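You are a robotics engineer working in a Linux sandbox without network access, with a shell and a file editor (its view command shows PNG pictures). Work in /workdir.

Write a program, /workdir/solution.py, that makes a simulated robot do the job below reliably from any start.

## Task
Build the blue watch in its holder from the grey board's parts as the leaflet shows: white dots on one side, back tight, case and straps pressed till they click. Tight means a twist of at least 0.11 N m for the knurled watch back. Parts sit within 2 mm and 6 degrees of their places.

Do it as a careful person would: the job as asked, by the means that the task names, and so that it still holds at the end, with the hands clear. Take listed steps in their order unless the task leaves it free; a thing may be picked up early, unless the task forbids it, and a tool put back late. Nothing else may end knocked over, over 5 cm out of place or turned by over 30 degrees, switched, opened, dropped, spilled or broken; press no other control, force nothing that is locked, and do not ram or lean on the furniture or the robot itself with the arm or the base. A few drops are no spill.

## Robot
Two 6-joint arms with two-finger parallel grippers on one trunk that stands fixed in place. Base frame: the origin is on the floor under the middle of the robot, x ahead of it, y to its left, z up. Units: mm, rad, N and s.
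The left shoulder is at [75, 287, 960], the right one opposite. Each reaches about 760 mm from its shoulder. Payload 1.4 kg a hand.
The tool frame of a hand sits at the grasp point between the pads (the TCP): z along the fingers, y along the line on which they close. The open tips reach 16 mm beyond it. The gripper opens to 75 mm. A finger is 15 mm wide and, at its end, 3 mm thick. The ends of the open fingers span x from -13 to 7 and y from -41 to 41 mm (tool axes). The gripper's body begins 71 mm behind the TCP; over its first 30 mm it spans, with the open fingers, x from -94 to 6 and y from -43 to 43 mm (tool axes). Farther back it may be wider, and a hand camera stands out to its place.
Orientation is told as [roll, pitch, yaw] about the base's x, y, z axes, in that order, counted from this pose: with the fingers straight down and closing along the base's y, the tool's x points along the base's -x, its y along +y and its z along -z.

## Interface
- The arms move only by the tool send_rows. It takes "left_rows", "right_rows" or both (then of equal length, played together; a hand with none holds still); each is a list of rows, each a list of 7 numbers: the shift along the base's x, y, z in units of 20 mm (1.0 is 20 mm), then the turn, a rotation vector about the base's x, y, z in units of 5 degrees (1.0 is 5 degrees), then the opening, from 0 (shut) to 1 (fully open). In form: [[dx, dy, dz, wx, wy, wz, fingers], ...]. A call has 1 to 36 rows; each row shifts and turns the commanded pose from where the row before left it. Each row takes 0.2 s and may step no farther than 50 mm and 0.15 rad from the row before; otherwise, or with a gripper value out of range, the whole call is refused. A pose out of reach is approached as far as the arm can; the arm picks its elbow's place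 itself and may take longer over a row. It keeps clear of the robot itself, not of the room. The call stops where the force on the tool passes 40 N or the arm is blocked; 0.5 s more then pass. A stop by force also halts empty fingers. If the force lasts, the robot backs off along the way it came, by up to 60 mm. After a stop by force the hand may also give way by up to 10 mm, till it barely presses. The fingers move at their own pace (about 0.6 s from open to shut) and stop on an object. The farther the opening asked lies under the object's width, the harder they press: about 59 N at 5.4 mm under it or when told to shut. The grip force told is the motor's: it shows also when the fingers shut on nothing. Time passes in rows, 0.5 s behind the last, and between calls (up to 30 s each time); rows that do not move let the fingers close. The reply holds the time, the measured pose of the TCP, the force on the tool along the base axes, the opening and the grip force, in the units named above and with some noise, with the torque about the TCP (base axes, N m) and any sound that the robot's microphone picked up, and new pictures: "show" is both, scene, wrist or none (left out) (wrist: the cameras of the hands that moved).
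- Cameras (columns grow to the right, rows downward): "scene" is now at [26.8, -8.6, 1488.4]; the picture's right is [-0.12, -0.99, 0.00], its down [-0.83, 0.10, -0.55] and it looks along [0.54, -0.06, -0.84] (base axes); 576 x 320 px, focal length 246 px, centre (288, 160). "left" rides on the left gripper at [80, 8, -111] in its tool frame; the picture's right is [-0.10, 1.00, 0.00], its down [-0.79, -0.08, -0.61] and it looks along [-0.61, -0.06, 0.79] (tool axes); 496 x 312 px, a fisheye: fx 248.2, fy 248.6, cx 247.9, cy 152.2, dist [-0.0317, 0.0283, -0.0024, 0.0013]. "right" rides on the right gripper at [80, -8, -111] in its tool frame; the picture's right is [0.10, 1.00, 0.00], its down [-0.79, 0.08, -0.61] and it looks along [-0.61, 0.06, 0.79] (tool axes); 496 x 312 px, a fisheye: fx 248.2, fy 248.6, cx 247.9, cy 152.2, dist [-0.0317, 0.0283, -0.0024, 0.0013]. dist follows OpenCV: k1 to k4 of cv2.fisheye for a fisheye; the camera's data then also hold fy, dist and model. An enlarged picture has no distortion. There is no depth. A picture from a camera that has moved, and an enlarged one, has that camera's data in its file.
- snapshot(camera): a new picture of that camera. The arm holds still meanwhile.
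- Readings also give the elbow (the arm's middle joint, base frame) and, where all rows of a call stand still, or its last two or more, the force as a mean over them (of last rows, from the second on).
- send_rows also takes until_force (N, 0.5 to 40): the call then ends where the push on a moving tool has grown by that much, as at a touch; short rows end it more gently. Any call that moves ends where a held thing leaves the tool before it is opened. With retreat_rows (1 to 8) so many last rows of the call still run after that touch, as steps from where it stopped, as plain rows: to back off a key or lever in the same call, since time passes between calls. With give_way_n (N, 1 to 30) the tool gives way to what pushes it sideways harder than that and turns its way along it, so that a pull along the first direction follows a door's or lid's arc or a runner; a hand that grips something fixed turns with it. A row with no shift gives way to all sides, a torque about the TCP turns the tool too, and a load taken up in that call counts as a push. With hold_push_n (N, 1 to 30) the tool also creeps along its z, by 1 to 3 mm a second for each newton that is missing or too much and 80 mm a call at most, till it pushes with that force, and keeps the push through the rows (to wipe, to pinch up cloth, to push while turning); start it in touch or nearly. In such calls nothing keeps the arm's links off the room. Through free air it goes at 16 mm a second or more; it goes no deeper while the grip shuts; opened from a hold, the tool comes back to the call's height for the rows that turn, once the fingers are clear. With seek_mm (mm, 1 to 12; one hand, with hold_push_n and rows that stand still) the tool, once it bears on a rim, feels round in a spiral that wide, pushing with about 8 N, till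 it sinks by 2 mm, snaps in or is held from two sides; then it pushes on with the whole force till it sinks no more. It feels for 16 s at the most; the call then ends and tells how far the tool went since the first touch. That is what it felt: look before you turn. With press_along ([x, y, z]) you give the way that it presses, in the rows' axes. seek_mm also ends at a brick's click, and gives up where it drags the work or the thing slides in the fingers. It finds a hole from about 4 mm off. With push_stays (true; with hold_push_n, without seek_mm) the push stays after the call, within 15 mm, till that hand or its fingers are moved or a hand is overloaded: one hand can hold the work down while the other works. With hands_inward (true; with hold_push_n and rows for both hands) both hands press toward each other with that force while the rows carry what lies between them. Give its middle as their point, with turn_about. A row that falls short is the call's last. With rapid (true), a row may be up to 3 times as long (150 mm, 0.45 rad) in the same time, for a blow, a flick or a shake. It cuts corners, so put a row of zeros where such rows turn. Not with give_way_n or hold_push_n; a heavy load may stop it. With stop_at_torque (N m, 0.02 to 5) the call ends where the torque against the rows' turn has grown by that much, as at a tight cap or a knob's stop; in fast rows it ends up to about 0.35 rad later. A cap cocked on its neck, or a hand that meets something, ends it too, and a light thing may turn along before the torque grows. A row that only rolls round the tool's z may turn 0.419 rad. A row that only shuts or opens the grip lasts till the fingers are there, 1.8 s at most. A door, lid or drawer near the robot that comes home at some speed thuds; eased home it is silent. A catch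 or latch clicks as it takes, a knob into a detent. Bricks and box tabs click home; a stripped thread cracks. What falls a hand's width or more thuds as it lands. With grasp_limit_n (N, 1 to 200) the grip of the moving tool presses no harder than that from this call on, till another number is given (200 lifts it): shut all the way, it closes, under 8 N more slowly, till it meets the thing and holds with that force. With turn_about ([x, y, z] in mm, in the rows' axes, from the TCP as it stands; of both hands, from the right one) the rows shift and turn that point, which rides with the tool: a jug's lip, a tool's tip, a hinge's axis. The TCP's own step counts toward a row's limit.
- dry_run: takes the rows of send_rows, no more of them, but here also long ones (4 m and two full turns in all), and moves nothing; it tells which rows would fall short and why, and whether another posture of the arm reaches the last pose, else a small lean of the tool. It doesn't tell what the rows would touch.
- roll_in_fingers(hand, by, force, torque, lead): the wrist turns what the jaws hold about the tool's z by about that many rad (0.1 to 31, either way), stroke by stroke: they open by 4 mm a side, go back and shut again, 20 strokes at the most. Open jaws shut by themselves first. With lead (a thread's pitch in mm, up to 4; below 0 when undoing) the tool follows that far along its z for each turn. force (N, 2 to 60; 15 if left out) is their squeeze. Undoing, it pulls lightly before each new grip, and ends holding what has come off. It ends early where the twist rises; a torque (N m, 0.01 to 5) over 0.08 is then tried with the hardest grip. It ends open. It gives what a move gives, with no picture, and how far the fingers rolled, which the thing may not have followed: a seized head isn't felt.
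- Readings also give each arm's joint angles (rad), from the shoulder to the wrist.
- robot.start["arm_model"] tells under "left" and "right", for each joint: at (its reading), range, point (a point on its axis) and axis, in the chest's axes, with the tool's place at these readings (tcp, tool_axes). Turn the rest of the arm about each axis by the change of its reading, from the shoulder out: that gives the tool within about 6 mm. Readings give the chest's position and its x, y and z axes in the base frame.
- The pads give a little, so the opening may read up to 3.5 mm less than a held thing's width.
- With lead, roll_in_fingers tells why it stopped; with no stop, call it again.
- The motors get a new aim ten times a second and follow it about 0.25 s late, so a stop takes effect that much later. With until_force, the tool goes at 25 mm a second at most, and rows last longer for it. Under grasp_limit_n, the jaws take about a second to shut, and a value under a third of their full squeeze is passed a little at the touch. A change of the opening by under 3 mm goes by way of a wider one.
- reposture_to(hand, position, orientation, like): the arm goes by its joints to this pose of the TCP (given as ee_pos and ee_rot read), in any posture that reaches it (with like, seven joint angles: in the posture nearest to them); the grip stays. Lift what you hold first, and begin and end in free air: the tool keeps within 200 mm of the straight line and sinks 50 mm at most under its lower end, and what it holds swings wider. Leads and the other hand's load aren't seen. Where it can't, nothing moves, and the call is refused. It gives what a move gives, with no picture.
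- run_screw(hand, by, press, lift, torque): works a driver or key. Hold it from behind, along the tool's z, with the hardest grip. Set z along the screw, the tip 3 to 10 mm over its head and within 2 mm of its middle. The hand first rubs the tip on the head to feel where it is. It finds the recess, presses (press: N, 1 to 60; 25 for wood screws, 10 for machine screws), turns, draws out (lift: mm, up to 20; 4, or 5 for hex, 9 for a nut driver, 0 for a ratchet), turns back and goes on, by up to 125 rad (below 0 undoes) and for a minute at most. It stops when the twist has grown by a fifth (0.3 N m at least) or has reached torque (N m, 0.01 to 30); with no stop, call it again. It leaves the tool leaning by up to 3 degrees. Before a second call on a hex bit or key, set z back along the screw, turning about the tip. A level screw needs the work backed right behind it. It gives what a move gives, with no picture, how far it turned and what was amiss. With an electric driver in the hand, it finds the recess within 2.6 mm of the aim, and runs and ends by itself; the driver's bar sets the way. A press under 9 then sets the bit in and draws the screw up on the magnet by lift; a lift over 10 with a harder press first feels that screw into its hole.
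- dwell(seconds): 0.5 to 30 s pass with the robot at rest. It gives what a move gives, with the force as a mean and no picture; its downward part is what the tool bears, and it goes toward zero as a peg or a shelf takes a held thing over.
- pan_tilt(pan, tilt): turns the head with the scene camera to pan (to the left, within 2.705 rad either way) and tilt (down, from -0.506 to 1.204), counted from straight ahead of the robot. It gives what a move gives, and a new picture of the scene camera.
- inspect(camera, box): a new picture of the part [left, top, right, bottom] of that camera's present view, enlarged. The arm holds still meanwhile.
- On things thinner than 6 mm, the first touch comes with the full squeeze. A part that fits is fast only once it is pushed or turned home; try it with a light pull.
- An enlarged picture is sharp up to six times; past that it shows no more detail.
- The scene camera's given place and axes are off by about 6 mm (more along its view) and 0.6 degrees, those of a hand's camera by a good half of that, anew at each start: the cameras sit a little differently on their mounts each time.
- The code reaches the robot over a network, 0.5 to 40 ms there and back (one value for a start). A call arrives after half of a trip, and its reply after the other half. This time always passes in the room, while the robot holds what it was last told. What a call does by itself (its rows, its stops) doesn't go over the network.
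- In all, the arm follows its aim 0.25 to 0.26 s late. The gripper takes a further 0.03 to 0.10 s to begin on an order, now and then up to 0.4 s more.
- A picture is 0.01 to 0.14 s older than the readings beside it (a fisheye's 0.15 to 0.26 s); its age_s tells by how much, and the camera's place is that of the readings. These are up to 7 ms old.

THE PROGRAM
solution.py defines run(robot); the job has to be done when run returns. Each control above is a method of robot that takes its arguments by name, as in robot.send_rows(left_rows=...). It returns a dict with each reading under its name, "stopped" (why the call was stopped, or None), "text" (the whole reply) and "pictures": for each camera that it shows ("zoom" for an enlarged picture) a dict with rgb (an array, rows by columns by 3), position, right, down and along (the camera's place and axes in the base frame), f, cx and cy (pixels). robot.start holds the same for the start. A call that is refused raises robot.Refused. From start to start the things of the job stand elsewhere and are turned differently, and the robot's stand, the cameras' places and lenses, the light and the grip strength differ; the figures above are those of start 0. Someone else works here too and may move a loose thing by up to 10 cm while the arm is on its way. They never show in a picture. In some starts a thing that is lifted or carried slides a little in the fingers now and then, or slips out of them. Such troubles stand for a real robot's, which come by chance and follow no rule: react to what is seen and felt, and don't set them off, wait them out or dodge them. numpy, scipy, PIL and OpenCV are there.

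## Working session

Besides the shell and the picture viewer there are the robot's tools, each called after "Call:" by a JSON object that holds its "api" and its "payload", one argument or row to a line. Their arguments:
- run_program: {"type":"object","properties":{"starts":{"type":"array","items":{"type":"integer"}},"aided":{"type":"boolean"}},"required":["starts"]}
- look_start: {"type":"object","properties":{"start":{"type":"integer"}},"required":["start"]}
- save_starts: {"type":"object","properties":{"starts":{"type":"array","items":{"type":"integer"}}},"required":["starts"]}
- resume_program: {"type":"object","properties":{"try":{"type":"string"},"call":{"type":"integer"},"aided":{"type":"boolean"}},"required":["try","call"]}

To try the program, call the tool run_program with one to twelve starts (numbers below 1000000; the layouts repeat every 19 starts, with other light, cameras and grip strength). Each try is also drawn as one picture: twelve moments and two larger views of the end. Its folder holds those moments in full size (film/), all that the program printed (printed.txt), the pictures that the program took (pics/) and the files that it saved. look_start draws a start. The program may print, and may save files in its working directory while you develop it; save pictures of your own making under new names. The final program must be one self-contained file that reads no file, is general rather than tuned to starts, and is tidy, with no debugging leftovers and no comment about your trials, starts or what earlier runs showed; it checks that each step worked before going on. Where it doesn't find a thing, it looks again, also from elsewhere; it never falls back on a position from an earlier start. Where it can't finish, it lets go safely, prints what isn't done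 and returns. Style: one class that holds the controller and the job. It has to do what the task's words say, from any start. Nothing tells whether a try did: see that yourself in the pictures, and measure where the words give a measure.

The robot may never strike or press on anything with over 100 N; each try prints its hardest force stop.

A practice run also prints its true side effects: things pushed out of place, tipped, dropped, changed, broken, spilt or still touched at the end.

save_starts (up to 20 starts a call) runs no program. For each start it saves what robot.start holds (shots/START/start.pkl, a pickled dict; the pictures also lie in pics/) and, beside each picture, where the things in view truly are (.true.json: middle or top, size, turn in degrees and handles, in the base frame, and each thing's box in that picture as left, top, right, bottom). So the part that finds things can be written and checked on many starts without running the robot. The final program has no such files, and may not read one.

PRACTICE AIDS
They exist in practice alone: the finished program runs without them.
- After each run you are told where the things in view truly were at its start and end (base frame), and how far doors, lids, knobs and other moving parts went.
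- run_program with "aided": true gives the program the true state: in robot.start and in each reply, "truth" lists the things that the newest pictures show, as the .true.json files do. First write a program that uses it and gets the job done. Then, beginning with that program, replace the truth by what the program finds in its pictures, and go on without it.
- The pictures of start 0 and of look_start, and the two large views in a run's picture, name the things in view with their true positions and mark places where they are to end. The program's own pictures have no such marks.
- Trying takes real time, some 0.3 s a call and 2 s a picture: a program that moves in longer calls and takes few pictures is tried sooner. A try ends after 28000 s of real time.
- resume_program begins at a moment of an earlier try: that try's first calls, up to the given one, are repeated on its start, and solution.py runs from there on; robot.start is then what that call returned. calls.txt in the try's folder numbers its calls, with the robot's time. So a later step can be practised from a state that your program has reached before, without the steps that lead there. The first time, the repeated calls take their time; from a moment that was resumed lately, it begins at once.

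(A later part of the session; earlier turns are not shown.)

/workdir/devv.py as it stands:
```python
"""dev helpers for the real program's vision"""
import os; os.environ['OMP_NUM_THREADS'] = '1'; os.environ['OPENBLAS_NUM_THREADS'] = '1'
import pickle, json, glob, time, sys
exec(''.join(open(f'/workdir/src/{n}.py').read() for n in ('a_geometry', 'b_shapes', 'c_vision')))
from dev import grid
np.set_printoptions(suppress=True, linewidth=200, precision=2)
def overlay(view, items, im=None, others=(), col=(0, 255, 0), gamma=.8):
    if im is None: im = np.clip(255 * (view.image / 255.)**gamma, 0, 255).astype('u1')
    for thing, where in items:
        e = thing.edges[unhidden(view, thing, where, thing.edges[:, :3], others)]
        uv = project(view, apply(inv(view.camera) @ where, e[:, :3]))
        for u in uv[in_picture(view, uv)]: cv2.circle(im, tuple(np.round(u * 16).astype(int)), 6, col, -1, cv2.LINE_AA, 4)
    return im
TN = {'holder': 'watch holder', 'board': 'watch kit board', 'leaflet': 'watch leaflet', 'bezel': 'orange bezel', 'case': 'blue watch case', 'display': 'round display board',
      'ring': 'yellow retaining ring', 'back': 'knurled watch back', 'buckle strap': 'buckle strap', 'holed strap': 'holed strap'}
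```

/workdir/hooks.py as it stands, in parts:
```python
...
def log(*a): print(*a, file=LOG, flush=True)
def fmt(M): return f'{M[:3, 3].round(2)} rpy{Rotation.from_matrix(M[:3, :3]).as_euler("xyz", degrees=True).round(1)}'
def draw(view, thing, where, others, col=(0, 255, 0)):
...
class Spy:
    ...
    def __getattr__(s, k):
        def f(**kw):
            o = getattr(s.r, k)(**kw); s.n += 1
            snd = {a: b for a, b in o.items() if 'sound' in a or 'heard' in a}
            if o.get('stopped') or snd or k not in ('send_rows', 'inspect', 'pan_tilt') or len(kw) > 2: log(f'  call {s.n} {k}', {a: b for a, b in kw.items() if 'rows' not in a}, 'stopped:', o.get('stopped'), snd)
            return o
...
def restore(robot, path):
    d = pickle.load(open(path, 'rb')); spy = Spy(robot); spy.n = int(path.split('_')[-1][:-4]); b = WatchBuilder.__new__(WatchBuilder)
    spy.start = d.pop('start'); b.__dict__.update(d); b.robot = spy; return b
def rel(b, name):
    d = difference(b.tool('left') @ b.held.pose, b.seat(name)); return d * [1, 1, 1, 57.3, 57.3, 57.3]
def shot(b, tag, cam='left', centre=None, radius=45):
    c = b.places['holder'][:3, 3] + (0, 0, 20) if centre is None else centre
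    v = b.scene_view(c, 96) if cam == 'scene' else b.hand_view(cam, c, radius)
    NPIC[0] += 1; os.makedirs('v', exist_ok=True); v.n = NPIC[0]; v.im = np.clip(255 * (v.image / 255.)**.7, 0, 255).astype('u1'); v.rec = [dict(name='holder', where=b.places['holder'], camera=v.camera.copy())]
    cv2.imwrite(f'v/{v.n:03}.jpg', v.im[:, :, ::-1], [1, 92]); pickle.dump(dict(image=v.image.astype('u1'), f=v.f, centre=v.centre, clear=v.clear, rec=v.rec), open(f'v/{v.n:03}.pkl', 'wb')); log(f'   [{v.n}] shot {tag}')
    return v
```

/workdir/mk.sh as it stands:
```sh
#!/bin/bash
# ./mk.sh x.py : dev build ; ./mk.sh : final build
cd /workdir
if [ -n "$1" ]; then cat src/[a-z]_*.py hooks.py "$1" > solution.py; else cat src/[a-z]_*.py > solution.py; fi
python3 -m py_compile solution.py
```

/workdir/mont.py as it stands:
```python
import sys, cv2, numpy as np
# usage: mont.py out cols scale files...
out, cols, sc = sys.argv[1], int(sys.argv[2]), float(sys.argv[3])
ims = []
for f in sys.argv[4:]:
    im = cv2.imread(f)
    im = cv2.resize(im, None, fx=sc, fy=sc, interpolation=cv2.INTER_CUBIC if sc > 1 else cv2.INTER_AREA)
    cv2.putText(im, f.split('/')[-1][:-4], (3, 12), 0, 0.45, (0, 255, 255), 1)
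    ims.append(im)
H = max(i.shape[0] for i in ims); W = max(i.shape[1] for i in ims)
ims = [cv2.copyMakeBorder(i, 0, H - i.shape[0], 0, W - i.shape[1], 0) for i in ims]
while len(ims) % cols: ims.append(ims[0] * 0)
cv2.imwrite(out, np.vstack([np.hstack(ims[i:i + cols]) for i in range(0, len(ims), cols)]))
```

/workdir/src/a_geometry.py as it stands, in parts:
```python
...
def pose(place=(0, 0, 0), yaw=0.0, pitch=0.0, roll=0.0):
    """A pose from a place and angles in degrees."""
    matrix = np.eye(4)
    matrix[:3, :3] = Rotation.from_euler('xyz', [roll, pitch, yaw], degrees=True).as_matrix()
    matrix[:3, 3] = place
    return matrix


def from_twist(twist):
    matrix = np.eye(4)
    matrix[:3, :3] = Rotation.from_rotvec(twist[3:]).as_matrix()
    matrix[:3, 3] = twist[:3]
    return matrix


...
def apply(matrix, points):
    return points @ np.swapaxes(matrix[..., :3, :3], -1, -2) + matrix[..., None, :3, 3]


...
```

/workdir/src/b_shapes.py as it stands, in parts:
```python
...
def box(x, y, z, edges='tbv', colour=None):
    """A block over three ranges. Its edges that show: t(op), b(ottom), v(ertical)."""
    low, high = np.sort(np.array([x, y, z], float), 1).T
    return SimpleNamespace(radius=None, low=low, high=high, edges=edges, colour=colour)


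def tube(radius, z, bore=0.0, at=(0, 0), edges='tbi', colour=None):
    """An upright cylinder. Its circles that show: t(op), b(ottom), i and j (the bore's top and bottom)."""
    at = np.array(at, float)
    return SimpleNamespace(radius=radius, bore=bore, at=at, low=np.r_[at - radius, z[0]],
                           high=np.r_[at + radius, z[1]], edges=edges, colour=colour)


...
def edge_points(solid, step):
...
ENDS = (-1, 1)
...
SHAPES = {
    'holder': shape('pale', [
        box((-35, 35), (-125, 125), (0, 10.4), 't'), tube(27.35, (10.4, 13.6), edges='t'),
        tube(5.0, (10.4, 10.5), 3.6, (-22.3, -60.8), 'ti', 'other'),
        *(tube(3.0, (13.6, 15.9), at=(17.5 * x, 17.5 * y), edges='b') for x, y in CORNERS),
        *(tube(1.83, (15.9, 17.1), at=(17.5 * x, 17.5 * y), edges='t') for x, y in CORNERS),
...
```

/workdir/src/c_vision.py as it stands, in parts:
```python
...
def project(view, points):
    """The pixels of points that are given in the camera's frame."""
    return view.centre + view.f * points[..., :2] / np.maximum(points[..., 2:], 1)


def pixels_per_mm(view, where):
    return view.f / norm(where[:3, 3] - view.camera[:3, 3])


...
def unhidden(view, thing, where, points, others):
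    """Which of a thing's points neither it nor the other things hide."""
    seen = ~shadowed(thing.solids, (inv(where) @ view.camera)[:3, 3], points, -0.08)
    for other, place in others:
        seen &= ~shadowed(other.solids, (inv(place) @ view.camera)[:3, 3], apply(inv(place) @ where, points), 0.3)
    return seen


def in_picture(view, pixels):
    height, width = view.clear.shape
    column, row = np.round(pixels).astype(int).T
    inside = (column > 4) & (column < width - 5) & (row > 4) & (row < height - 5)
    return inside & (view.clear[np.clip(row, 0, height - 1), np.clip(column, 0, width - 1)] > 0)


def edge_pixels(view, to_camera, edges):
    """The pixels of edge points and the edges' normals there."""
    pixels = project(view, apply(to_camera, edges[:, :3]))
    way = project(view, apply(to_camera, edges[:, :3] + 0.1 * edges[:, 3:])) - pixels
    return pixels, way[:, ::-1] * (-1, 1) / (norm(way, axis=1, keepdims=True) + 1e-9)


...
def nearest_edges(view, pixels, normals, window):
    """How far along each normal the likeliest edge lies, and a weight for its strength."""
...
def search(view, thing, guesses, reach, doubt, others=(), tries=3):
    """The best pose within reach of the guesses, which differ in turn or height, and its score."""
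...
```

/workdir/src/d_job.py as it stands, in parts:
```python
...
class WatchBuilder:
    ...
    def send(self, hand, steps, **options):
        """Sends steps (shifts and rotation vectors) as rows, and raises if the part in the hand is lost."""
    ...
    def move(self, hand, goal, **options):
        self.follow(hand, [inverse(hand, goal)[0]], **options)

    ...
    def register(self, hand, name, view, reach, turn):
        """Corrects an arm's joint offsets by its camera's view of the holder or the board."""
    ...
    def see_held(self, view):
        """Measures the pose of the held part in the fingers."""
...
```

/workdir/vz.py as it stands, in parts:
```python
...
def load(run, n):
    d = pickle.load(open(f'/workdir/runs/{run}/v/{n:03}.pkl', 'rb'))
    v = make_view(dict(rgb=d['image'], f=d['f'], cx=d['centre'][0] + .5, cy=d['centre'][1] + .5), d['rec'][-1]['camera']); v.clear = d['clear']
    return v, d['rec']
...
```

View /tmp/m.png

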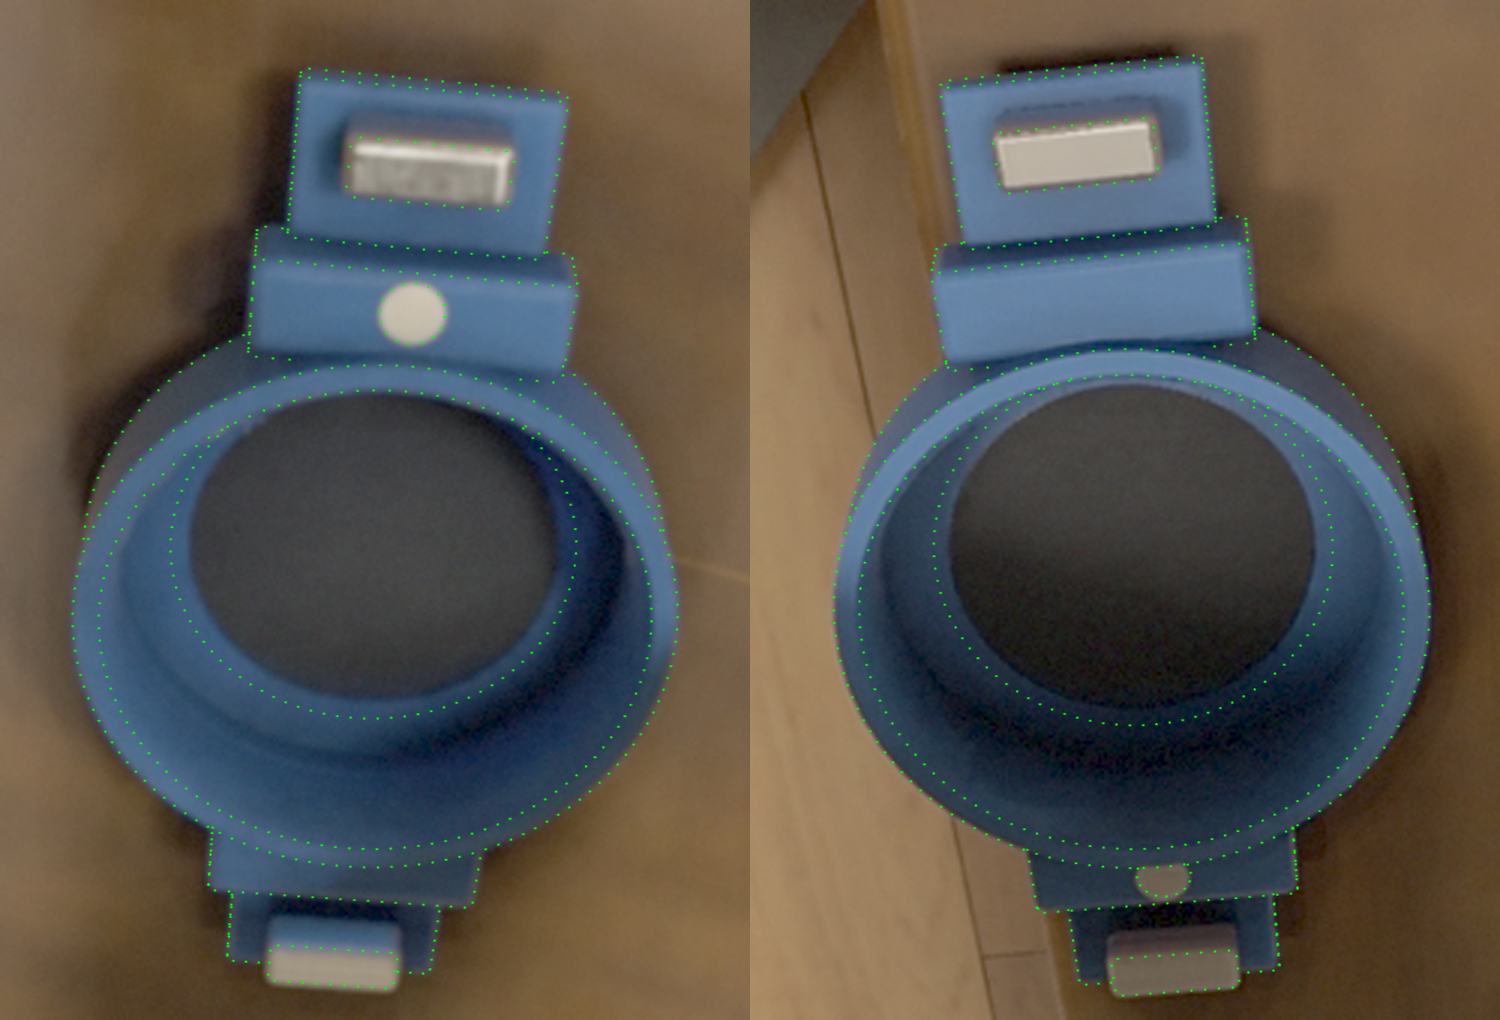

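```bash
cd /workdir
cat > bun.py <<'EOF'
from vz import *
def bundle(obs, build, P, free, poses, priors, windows=(1.0, .6, .4, .3, .3), verbose=True):
    """obs: list of (view, camkey, [(name, posekey)]); build(P)->{name: solids}; priors[key]= 6 sds (0 fixed)"""
    keys = list(poses); n = 6 * len(keys) + len(free); tot = np.zeros(n)
    sd = np.concatenate([np.maximum(np.array(priors.get(k, [50] * 6), float), 1e-5) * ([1] * 3 + [np.pi / 180] * 3) for k in keys] + [np.full(len(free), 1.5)])
    def edges(P, step=.7): return {k: (s, np.vstack([edge_points(x, step) for x in s])) for k, s in build(P).items()}
    for win in windows:
        for it in range(2):
            E = edges(P); dE = []
            for f in free:
                for h in (1e-4, -1e-4):
                    e = edges({**P, f: P[f] + h})
                    if all(len(e[k][1]) == len(E[k][1]) for k in E): break
                dE.append({k: (e[k][1] - E[k][1])[:, :3] / h for k in E})
            J, R, W, T = [], [], [], []
            for view, ck, items in obs:
                view.camera = poses[ck]
                for name, pk in items:
                    th = SimpleNamespace(solids=E[name][0]); where = poses[pk]
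                    oth = [(SimpleNamespace(solids=E[a][0]), poses[b]) for a, b in items if a != name]
                    e = E[name][1]; idx = np.where(unhidden(view, th, where, e[:, :3], oth))[0]
                    tc = inv(view.camera) @ where; px, nm = edge_pixels(view, tc, e[idx]); ok = in_picture(view, px); idx, px, nm = idx[ok], px[ok], nm[ok]
                    if len(idx) < 5: continue
                    ppm = pixels_per_mm(view, where); w = max(2, int(win * ppm)); miss, st = nearest_edges(view, px, nm, w); pts = e[idx, :3]
                    sl = np.stack([((project(view, apply(tc, pts + s)) - px) * nm).sum(1) * 100 for s in np.eye(3) / 100], 1)
                    j = np.zeros((len(idx), n)); a = 6 * keys.index(pk); j[:, a:a + 6] = np.c_[sl, np.cross(pts, sl)]
                    sc = sl @ tc[:3, :3].T; a = 6 * keys.index(ck); j[:, a:a + 6] = -np.c_[sc, np.cross(apply(tc, pts), sc)]
                    for i, d in enumerate(dE): j[:, 6 * len(keys) + i] = (sl * d[name][idx]).sum(1)
                    J.append(j); R.append(miss); W.append(st); T.append(np.full(len(idx), max(.35 * w, .7)))
            J, R, W, T = np.vstack(J), np.concatenate(R), np.concatenate(W), np.concatenate(T); x = np.zeros(n)
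            for _ in range(6):
                w = .5 * W / (1 + ((R - J @ x) / T)**2)**2; H = J.T * w @ J + np.diag(1 / sd**2)
                x = np.linalg.solve(H, J.T * w @ R - tot / sd**2)
            tot += x
            for i, k in enumerate(keys): poses[k] = poses[k] @ from_twist(x[6 * i:6 * i + 6])
            for i, f in enumerate(free): P[f] += x[6 * len(keys) + i]
    err = np.sqrt(np.diag(inv(H)))
    if verbose: print('rms', np.sqrt((w * (R - J @ x)**2).sum() / w.sum()).round(3), 'inl', (w.sum() / .5 / len(w)).round(3), ' '.join(f'{f}={P[f]:.2f}({err[6 * len(keys) + i] * 100:.0f})' for i, f in enumerate(free)))
    for view, ck, items in obs: view.camera = poses[ck]
    return {k: SimpleNamespace(solids=s, edges=e) for k, (s, e) in edges(P, 1.0).items()}
def fmt(M): return f'{M[:3, 3].round(2)} rpy{Rotation.from_matrix(M[:3, :3]).as_euler("xyz", degrees=True).round(1)}'
EOF
sed -i 's/tube(18.49, (0, 1.83), 14.3, edges=.i.),/tube(18.49, (0, 1.83), 13.0, edges="i"),/' src/b_shapes.py
cat > t1.py <<'EOF'
from bun import *
def case(p):
    p=SimpleNamespace(**p)
    return {'case':[tube(p.r, (p.h0, 12), p.ri), tube(19.6, (0, p.h0), p.ri, edges=''), tube(p.ri, (0, p.f), p.g, edges='i'), tube(p.g,(0,p.f-.1),edges=''),
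        tube(p.dr, (p.az, p.az+.02), at=(0, -p.dy), edges='t'),
        *(box((-p.aw, p.aw), (18.8 * y, p.a1 * y), (p.az0, p.az)) for y in ENDS),
        *(box((-p.lw, p.lw), (p.a1 * y, 35.5 * y), (p.lz0, p.lz)) for y in ENDS),
        *(box((-p.tx, p.tx), ((p.ty-p.tw) * y, (p.ty+p.tw) * y), (p.lz, p.tz), 't') for y in ENDS)]}
P=dict(r=20.22,ri=18.49,f=1.83,g=13.0,h0=4.26,aw=9.9,a1=25.34,az0=5.03,az=9.73,lw=7.99,lz0=4.83,lz=6.27,ty=31.87,tx=4.83,tw=1.85,tz=10.15,dy=22.64,dr=2.03)
obs=[];poses={};pri={}
for n in (8,9,10,11):
    v,rec=load('019_start2',n); poses[f'c{n}']=v.camera; pri[f'c{n}']=[0]*6; poses[f'o{n}']=rec[-1]['where']; obs.append((v,f'c{n}',[('case',f'o{n}')]))
T=bundle(obs,case,P,list(P),poses,pri)
for n in (8,9,10,11): print(fmt(poses[f'o{n}']))
v,rec=load('019_start2',19); r=rec[-1]; w0=rec[1]['where']
for roll in range(-12,13,3):
    for dz in (-4,-2,0,2):
        w,s=search(v,SHAPES['case'],[w0@pose((0,0,dz),roll=roll)],3,(3,3,3,4,4,4),tries=1); print(roll,dz,f'{s:.2f}',fmt(w))
EOF
python3 t1.py
```

```text
rms 0.229 inl 0.459 r=20.30(3) ri=18.66(3) f=1.39(10) g=13.15(3) h0=4.30(19) aw=9.99(4) a1=25.58(3) az0=5.61(16) az=9.72(8) lw=8.05(3) lz0=5.65(15) lz=5.66(15) ty=32.29(6) tx=4.63(7) tw=1.54(4) tz=10.56(10) dy=22.79(9) dr=2.03(5)
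[ 483.51 -367.88  786.76] rpy[ -1.2  -0.4 -69. ]
[ 484.47 -367.95  788.03] rpy[ -1.3  -0.4 -69.2]
[329.21  38.71 779.07] rpy[-0.4  0.3 -0.6]
[328.87  37.86 778.68] rpy[-0.4  0.1 -0.5]
-12 -4 0.92 [411.59 158.09 801.37] rpy[-7.7  0.2  0.2]
-12 -2 0.90 [411.74 155.72 800.09] rpy[-12.1  -0.8   0.5]
-12 0 1.09 [411.63 158.72 804.88] rpy[-5.   0.3  0.2]
-12 2 1.02 [411.75 158.64 807.6 ] rpy[-9.1  0.5  0.3]
-9 -4 1.28 [411.66 159.23 802.6 ] rpy[-0.4 -0.   0.2]
-9 -2 1.10 [411.58 158.84 804.06] rpy[-3.4  0.4  0.1]
-9 0 1.08 [411.63 158.76 804.92] rpy[-4.9  0.3  0.2]
-9 2 1.08 [411.64 158.82 805.02] rpy[-4.8  0.3  0.2]
-6 -4 1.28 [411.66 159.25 802.62] rpy[-0.3 -0.   0.2]
-6 -2 1.28 [411.66 159.28 802.66] rpy[-0.3 -0.   0.2]
-6 0 1.10 [411.58 158.96 804.21] rpy[-3.3  0.4  0.1]
-6 2 1.08 [411.65 158.89 805.1 ] rpy[-4.7  0.3  0.2]
-3 -4 1.28 [411.66 159.27 802.65] rpy[-0.3 -0.   0.2]
-3 -2 1.28 [411.66 159.31 802.7 ] rpy[-0.2 -0.   0.2]
-3 0 1.28 [411.67 159.34 802.75] rpy[-0.2 -0.1  0.2]
-3 2 1.10 [411.63 159.63 805.1 ] rpy[-2.6  0.4  0. ]
0 -4 1.28 [411.66 159.3  802.68] rpy[-0.2 -0.   0.2]
0 -2 1.28 [411.67 159.34 802.73] rpy[-0.2 -0.   0.2]
0 0 1.28 [411.67 159.37 802.78] rpy[-0.2 -0.1  0.2]
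0 2 1.28 [411.67 159.4  802.82] rpy[-0.1 -0.1  0.2]
3 -4 1.22 [411.56 159.57 800.93] rpy[ 2.7 -0.   0. ]
3 -2 1.22 [411.57 159.64 801.03] rpy[ 2.8 -0.1  0. ]
3 0 1.28 [411.67 159.39 802.8 ] rpy[-0.1 -0.1  0.2]
3 2 1.28 [411.68 159.42 802.84] rpy[-0.1 -0.1  0.2]
6 -4 1.16 [411.63 160.11 800.39] rpy[ 4.8 -0.4  0. ]
6 -2 1.22 [411.57 159.68 801.1 ] rpy[ 2.8 -0.   0. ]
6 0 1.22 [411.58 159.76 801.2 ] rpy[ 2.9 -0.   0. ]
6 2 1.22 [411.58 159.83 801.32] rpy[ 3. -0.  0.]
9 -4 1.07 [412.26 161.1  798.99] rpy[ 9.  -1.3  0.9]
9 -2 1.11 [411.75 160.51 799.77] rpy[ 6.7 -0.8  0.1]
9 0 1.15 [411.65 160.3  800.68] rpy[ 4.9 -0.3  0. ]
9 2 0.99 [411.7  160.93 804.57] rpy[ 7.4 -0.4 -0. ]
12 -4 1.11 [411.84 160.52 799.75] rpy[ 6.7 -1.   0.2]
12 -2 1.08 [412.32 161.27 799.24] rpy[ 9.2 -1.4  0.9]
12 0 0.87 [410.72 162.45 802.55] rpy[13.1  2.4 -0.7]
12 2 0.97 [411.65 163.74 806.92] rpy[11.9 -0.   0. ]
```

```bash
cd /workdir && python3 - <<'EOF'
p='hooks.py'; s=open(p).read()
s=s.replace("spy.start = d.pop('start'); b.__dict__.update(d); b.robot = spy; return b","spy.start = d.pop('start'); b.__dict__.update(d); b.robot = spy\n    if 'left_ee_pos' in robot.start: b.reply = robot.start\n    else: b.send('left', [np.zeros(6)] * 2)\n    return b")
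open(p,'w').write(s)
EOF
cat > x3.py <<'EOF'
def look(b, tag):
    v = shot(b, tag, radius=55); b.register('left', 'holder', v, 4, 0)
    if b.held: b.see_held(v); log('  ', tag, rel(b, b.held.name))
def run(robot):
    b = restore(robot, '/workdir/runs/019_start2/state_190.pkl')
    look(b, 'start')
    for F in (3, 8, 15, 25):
        b.send('left', [np.zeros(6)] * 10, hold_push_n=F, press_along=[0, 0, -1]); log(F, rel(b, 'case'), b.reply['text'][:900] if F in (3, 25) else b.reply['left_wrist_force'], [k for k in b.reply if not k.startswith(('left_', 'right_'))])
        look(b, f'F{F}')
EOF
./mk.sh x3.py
```

```text
(no output)
```

Call:
{"api": "resume_program", "payload": {
  "try": "019_start2",
  "call": 190
}}

```text
start 2: the program ran to its end; ended at 287 s after 9 calls; force stops 0; side effects: wa case is still touched; picture: runs/020_start2/film.png
truly, at the start (base frame, mm): orange bezel middle [510.0, -40.0, 797.0], turned -90.0 degrees; round display board middle [510.0, -210.0, 798.0], turned -90.0 degrees; yellow retaining ring middle [443.0, -40.0, 797.0], turned -90.0 degrees; blue watch case middle [477.0, -375.0, 786.0], turned -160.0 degrees; knurled watch back middle [443.0, -115.0, 798.0], turned -90.0 degrees; buckle strap middle [443.0, -199.0, 797.0], turned -90.0 degrees; holed strap middle [393.0, -152.0, 797.0], turned 90.0 degrees; watch holder middle [410.0, 160.0, 793.0], turned -90.0 degrees; watch kit board middle [455.0, -125.0, 787.0], turned -90.0 degrees; watch leaflet middle [596.0, 244.0, 913.0], turned -87.0 degrees
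truly, at the end (base frame, mm): orange bezel middle [411.0, 160.0, 798.0], turned -139.0 degrees; round display board middle [510.0, -210.0, 798.0], turned -90.0 degrees; yellow retaining ring middle [443.0, -40.0, 797.0], turned -90.0 degrees; blue watch case middle [414.0, 160.0, 806.0], turned -89.0 degrees; knurled watch back middle [443.0, -115.0, 798.0], turned -90.0 degrees; buckle strap middle [443.0, -199.0, 797.0], turned -90.0 degrees; holed strap middle [393.0, -152.0, 797.0], turned 90.0 degrees; watch holder middle [410.0, 160.0, 793.0], turned -90.0 degrees; watch leaflet middle [596.0, 243.0, 913.0], turned -87.0 degrees; watch kit board middle [455.0, -125.0, 787.0], turned -90.0 degrees; antistatic brush middle [669.0, -75.0, 786.0], turned 0.0 degrees; circuit board middle [640.0, -150.0, 790.0], turned -90.0 degrees; open watch head middle [640.0, -150.0, 789.0], turned -90.0 degrees; circuit board middle [827.0, 185.0, 795.0], turned -90.0 degrees; watch case middle [829.0, 180.0, 786.0], turned -10.0 degrees; circuit board middle [635.0, -205.0, 790.0], turned -55.0 degrees
```

```bash
cd /workdir && cut -c1-1100 runs/020_start2/dev.txt; python3 mont.py /tmp/m.png 5 0.62 runs/020_start2/v/*.jpg
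```

```text
   [1] shot start
   [1] search holder n=1 r=4 score 2.02 [410.75 158.01 779.8 ] rpy[-0.1 -0.2  0.2] moved [ 0.2   0.64 -0.06] 0.5s
   [1] search case n=1 r=2.5 score 1.22 [412.19 157.42 801.62] rpy[ 0.2 -0.1  0.4] moved [0.04 0.36 0.44] 0.4s
   [1] search case n=45 r=10 score 1.33 [412.28 157.34 803.48] rpy[-2.6 -0.1  0.6] moved [0.13 0.29 2.31] 3.7s
   start [ 1.72 -0.03  9.12 -2.6  -0.11  0.52]
  call 192 send_rows {'show': 'none', 'hold_push_n': 3, 'press_along': [0, 0, -1]} stopped: None {}
3 [ 2.17 -0.3   6.31 -2.71 -0.39  0.55] t: 268.6
left_ee_pos: [409.6, 154.7, 822.0]
left_ee_rot: [0.035, -0.101, -1.56]
left_wrist_force: [-0.7, 0.3, 3.7]
left_mean force: [-0.34, 0.09, 2.92]
left_ft_torque: [0.07, 0.01, 0.01]
left_width: 39.4
left_grasp_force: 51.3
left_joint angles: [0.464, 0.548, 0.0, 1.759, 0.757, 1.497, -1.091]
left_elbow: [204.0, 227.8, 1182.6]
right_ee_pos: [193.4, -499.5, 1020.8]
right_ee_rot: [0.042, 0.047, -0.045]
right_wrist_force: [0.7, 0.5, -0.1]
right_mean force: [0.18, -0.09, 0.03]
right_ft_torque: [-0.01, -0.02, 0.0]
right_width: 48.1
right_grasp_force: 0.1
right_joint angles: [-0.846, 0.051, 0.0, 1.621, 1.531, 1.576, -0.799]
right_elbow: [84.0, -320.8, 1227.5]
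left joints allow a turn about the tool's z of: [0.873, -3.316]
chest position: [0.0, 0.0, 959.8]
chest axes: [[1.0, 0.0, 0.0001], [0.0, 1.0, 0.0], [-0.0001, 0.0, 1.0]]
head pan, tilt: [0.0, 1.051] ['stopped', 'text', 't', "left joints allow a turn about the tool's z of", 'chest position', 'chest axes', 'head pan, tilt', 'pictures']
   [2] shot F3
   [2] search holder n=1 r=4 score 2.06 [410.27 157.37 779.23] rpy[0. 0. 0.] moved [-0.29 -0.   -0.63] 0.4s
   [2] search case n=1 r=2.5 score 1.28 [412.98 156.98 801.18] rpy[-2.8 -0.5  0.6] moved [-0.02 -0.1  -0.12] 0.2s
   [2] search case n=45 r=10 score 1.28 [412.98 157.04 801.26] rpy[-2.8 -0.5  0.6] moved [-0.01 -0.04 -0.05] 2.2s
   F3 [ 2.43 -0.33  6.9  -2.76 -0.5   0.54]
  call 194 send_rows {'show': 'none', 'hold_push_n': 8, 'press_along': [0, 0, -1]} stopped: None {}
8 [ 3.01 -0.21  6.06 -2.7  -0.68  0.66] [-0.8, -0.3, 8.4] ['stopped', 'text', 't', "left joints allow a turn about the tool's z of", 'chest position', 'chest axes', 'head pan, tilt', 'pictures']
   [3] shot F8
   [3] search holder n=1 r=4 score 2.08 [410.8  157.23 779.29] rpy[-0.1  0.   0. ] moved [ 0.25 -0.14 -0.57] 0.6s
   [3] search case n=1 r=2.5 score 1.33 [413.3  157.29 800.98] rpy[-2.4 -0.6  0.7] moved [-0.01  0.02 -0.01] 0.3s
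   [3] search case n=45 r=10 score 1.33 [413.3  157.3  800.98] rpy[-2.4 -0.6  0.7] moved [-0.01  0.03 -0.01] 3.6s
   F8 [ 2.74 -0.08  6.62 -2.36 -0.64  0.63]
  call 196 send_rows {'show': 'none', 'hold_push_n': 15, 'press_along': [0, 0, -1]} stopped: None {}
15 [ 4.17  0.61  3.97 -1.72 -1.34  0.69] [-2.8, -0.5, 15.5] ['stopped', 'text', 't', "left joints allow a turn about the tool's z of", 'chest position', 'chest axes', 'head pan, tilt', 'pictures']
   [4] shot F15
   [4] search holder n=1 r=4 score 1.90 [410.94 157.58 778.63] rpy[-0.1  0.1  0.1] moved [ 0.38  0.21 -1.23] 0.4s
   [4] search case n=1 r=2.5 score 1.35 [414.3  157.88 799.45] rpy[ 0.4 -1.4  0.6] moved [-0.01  0.16 -0.13] 0.2s
   [4] search case n=45 r=10 score 1.35 [414.31 157.99 799.57] rpy[ 0.6 -1.4  0.6] moved [-0.01  0.27 -0.  ] 2.3s
   F15 [ 3.75  0.62  5.21  0.58 -1.42  0.58]
  call 198 send_rows {'show': 'none', 'hold_push_n': 25, 'press_along': [0, 0, -1]} stopped: None {}
25 [ 4.56  0.64  3.65  0.7  -1.65  0.59] t: 286.6
left_ee_pos: [411.9, 155.3, 817.1]
left_ee_rot: [0.054, -0.087, -1.557]
left_wrist_force: [-5.2, -0.5, 22.5]
left_mean force: [-4.64, -0.04, 21.57]
left_ft_torque: [-0.05, -0.05, -0.04]
left_width: 39.4
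left_grasp_force: 51.1
left_joint angles: [0.469, 0.555, 0.0, 1.772, 0.728, 1.518, -1.082]
left_elbow: [201.2, 226.9, 1183.9]
right_ee_pos: [193.3, -499.5, 1020.8]
right_ee_rot: [0.04, 0.045, -0.046]
right_wrist_force: [-0.1, -0.8, 0.0]
right_mean force: [0.21, -0.26, 0.02]
right_ft_torque: [0.0, 0.01, -0.06]
right_width: 48.1
right_grasp_force: 0.1
right_joint angles: [-0.846, 0.051, 0.0, 1.621, 1.531, 1.576, -0.799]
right_elbow: [84.0, -320.8, 1227.5]
left joints allow a turn about the tool's z of: [0.873, -3.316]
chest position: [-0.4, -0.1, 959.8]
chest axes: [[1.0, 0.0, 0.0005], [0.0, 1.0, 0.0001], [-0.0005, -0.0001, 1.0]]
head pan, tilt: [0.0, 1.051] ['stopped', 'text', 't', "left joints allow a turn about the tool's z of", 'chest position', 'chest axes', 'head pan, tilt', 'pictures']
   [5] shot F25
   [5] search holder n=1 r=4 score 1.91 [410.65 157.33 778.4 ] rpy[ 0.  -0.1  0.1] moved [ 0.1  -0.04 -1.46] 0.4s
   [5] search case n=1 r=2.5 score 1.37 [415.02 158.03 799.4 ] rpy[ 0.6 -1.6  0.6] moved [-0.02 -0.04 -0.07] 0.2s
   [5] search case n=45 r=10 score 1.37 [415.02 158.02 799.4 ] rpy[ 0.6 -1.6  0.6] moved [-0.02 -0.05 -0.07] 2.2s
   F25 [ 4.47  0.65  5.04  0.6  -1.63  0.61]
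```

View /tmp/m.png

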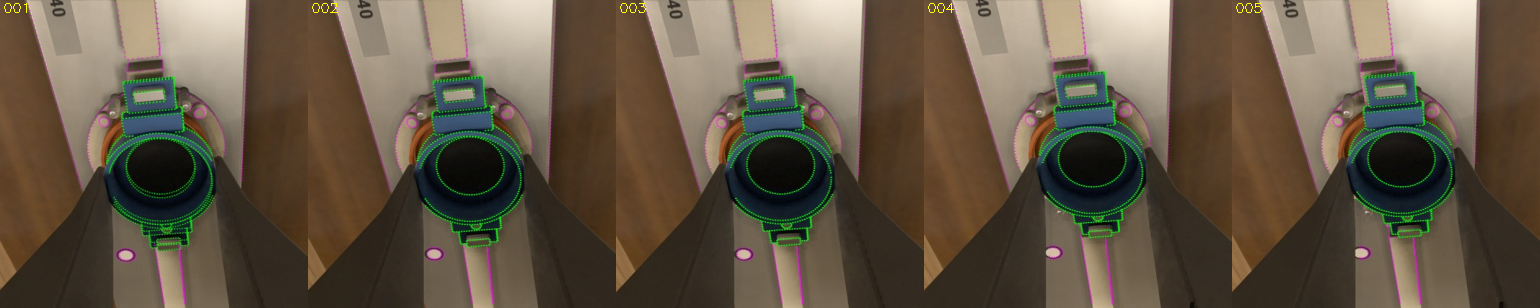

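```bash
cd /workdir && python3 - <<'EOF'
p='hooks.py'; s=open(p).read()
s=s.replace("snd = {a: b for a, b in o.items() if 'sound' in a or 'heard' in a}","snd = {a: b for a, b in o.items() if not a.startswith(('left_', 'right_', 'chest', 'head pan', 'left joints', 'right joints')) and a not in ('stopped', 'text', 't', 'pictures', 'truth')}\n            if k not in ('inspect', 'snapshot'): snd.update({'line%d' % i: l for i, l in enumerate(o['text'].splitlines()) if l.split(':')[0] not in o})")
open(p,'w').write(s)
EOF
cat > x3.py <<'EOF'
def look(b, tag):
    v = shot(b, tag, radius=55); b.register('left', 'holder', v, 4, 0)
    if b.held: b.see_held(v); log('  ', tag, rel(b, b.held.name))
def run(robot):
    b = restore(robot, '/workdir/runs/019_start2/state_190.pkl')
    look(b, 'start')
    b.send('left', [np.zeros(6)] * 10, hold_push_n=10, seek_mm=3, press_along=[0, 0, -1]); log(rel(b, 'case'), b.reply['t'])
    look(b, 'seek')
    for F in (15, 25):
        b.send('left', [np.zeros(6)] * 10, hold_push_n=F, press_along=[0, 0, -1]); log(F, rel(b, 'case'), b.reply['left_wrist_force'])
        look(b, f'F{F}')
EOF
./mk.sh x3.py
```

```text
(no output)
```

Call:
{"api": "resume_program", "payload": {
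  "try": "019_start2",
  "call": 190
}}

```text
start 2: the program ran to its end; ended at 293 s after 7 calls; force stops 0; side effects: wa case is still touched; picture: runs/021_start2/film.png
truly, at the start (base frame, mm): orange bezel middle [510.0, -40.0, 797.0], turned -90.0 degrees; round display board middle [510.0, -210.0, 798.0], turned -90.0 degrees; yellow retaining ring middle [443.0, -40.0, 797.0], turned -90.0 degrees; blue watch case middle [477.0, -375.0, 786.0], turned -160.0 degrees; knurled watch back middle [443.0, -115.0, 798.0], turned -90.0 degrees; buckle strap middle [443.0, -199.0, 797.0], turned -90.0 degrees; holed strap middle [393.0, -152.0, 797.0], turned 90.0 degrees; watch holder middle [410.0, 160.0, 793.0], turned -90.0 degrees; watch kit board middle [455.0, -125.0, 787.0], turned -90.0 degrees; watch leaflet middle [596.0, 244.0, 913.0], turned -87.0 degrees
truly, at the end (base frame, mm): orange bezel middle [411.0, 160.0, 798.0], turned -138.0 degrees; round display board middle [510.0, -210.0, 798.0], turned -90.0 degrees; yellow retaining ring middle [443.0, -40.0, 797.0], turned -90.0 degrees; blue watch case middle [414.0, 159.0, 806.0], turned -89.0 degrees; knurled watch back middle [443.0, -115.0, 798.0], turned -90.0 degrees; buckle strap middle [443.0, -199.0, 797.0], turned -90.0 degrees; holed strap middle [393.0, -152.0, 797.0], turned 90.0 degrees; watch holder middle [410.0, 160.0, 793.0], turned -90.0 degrees; watch leaflet middle [596.0, 243.0, 913.0], turned -87.0 degrees; watch kit board middle [455.0, -125.0, 787.0], turned -90.0 degrees; antistatic brush middle [669.0, -75.0, 786.0], turned 0.0 degrees; circuit board middle [640.0, -150.0, 790.0], turned -90.0 degrees; open watch head middle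 [640.0, -150.0, 789.0], turned -90.0 degrees; circuit board middle [827.0, 185.0, 795.0], turned -90.0 degrees; watch case middle [829.0, 180.0, 786.0], turned -10.0 degrees; circuit board middle [635.0, -205.0, 790.0], turned -55.0 degrees
```

```bash
cd /workdir && cat > d.sh <<'EOF'
#!/bin/bash
# d.sh [pattern-to-drop] : newest run's log, short
r=$(ls -d runs/*/ | tail -1); echo $r; grep -vE "${1:-search|shot}" $r/dev.txt | cut -c1-${2:-260}
EOF
chmod +x d.sh; ./d.sh
```

```text
runs/021_start2/
  call 191 inspect {'camera': 'left', 'box': [155.16672696695457, 35.812001525694356, 327.13457072301816, 207.77984528175796]} stopped: None {'2.52 times; it has an f, cx and cy of its own': ''}
   start [ 1.73 -0.01  9.18 -2.55 -0.1   0.48]
  call 192 send_rows {'show': 'none', 'hold_push_n': 10, 'seek_mm': 3, 'press_along': [0, 0, -1]} stopped: None {'the left tool went since the first touch': [0.5, 0.2, -1.9]}
[ 3.59 -2.15  3.64 -1.35 -3.49  0.57] 284.3
  call 193 inspect {'camera': 'left', 'box': [148.3189966920649, 33.64904187260868, 327.04251438249554, 212.37255956303932]} stopped: None {'2.41 times; it has an f, cx and cy of its own': ''}
   seek [ 4.22  0.26  4.94  0.52 -3.58  0.77]
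  call 194 send_rows {'show': 'none', 'hold_push_n': 15, 'press_along': [0, 0, -1]} stopped: None {}
15 [ 4.44  0.3   4.02  0.59 -3.42  0.98] [-3.3, 1.3, 14.8]
  call 195 inspect {'camera': 'left', 'box': [148.2941628549228, 37.64336602284389, 324.9638248240054, 214.31302799192656]} stopped: None {'2.45 times; it has an f, cx and cy of its own': ''}
   F15 [ 4.26  0.26  4.99  0.56 -3.48  0.87]
  call 196 send_rows {'show': 'none', 'hold_push_n': 25, 'press_along': [0, 0, -1]} stopped: None {}
25 [ 4.72  0.08  3.48  0.92 -3.61  1.02] [-5.1, 1.4, 23.2]
  call 197 inspect {'camera': 'left', 'box': [147.49094928365503, 37.47879364207593, 324.8353308769569, 214.8231752353778]} stopped: None {'2.44 times; it has an f, cx and cy of its own': ''}
   F25 [ 4.55  0.31  5.03  0.66 -3.69  1.  ]
```

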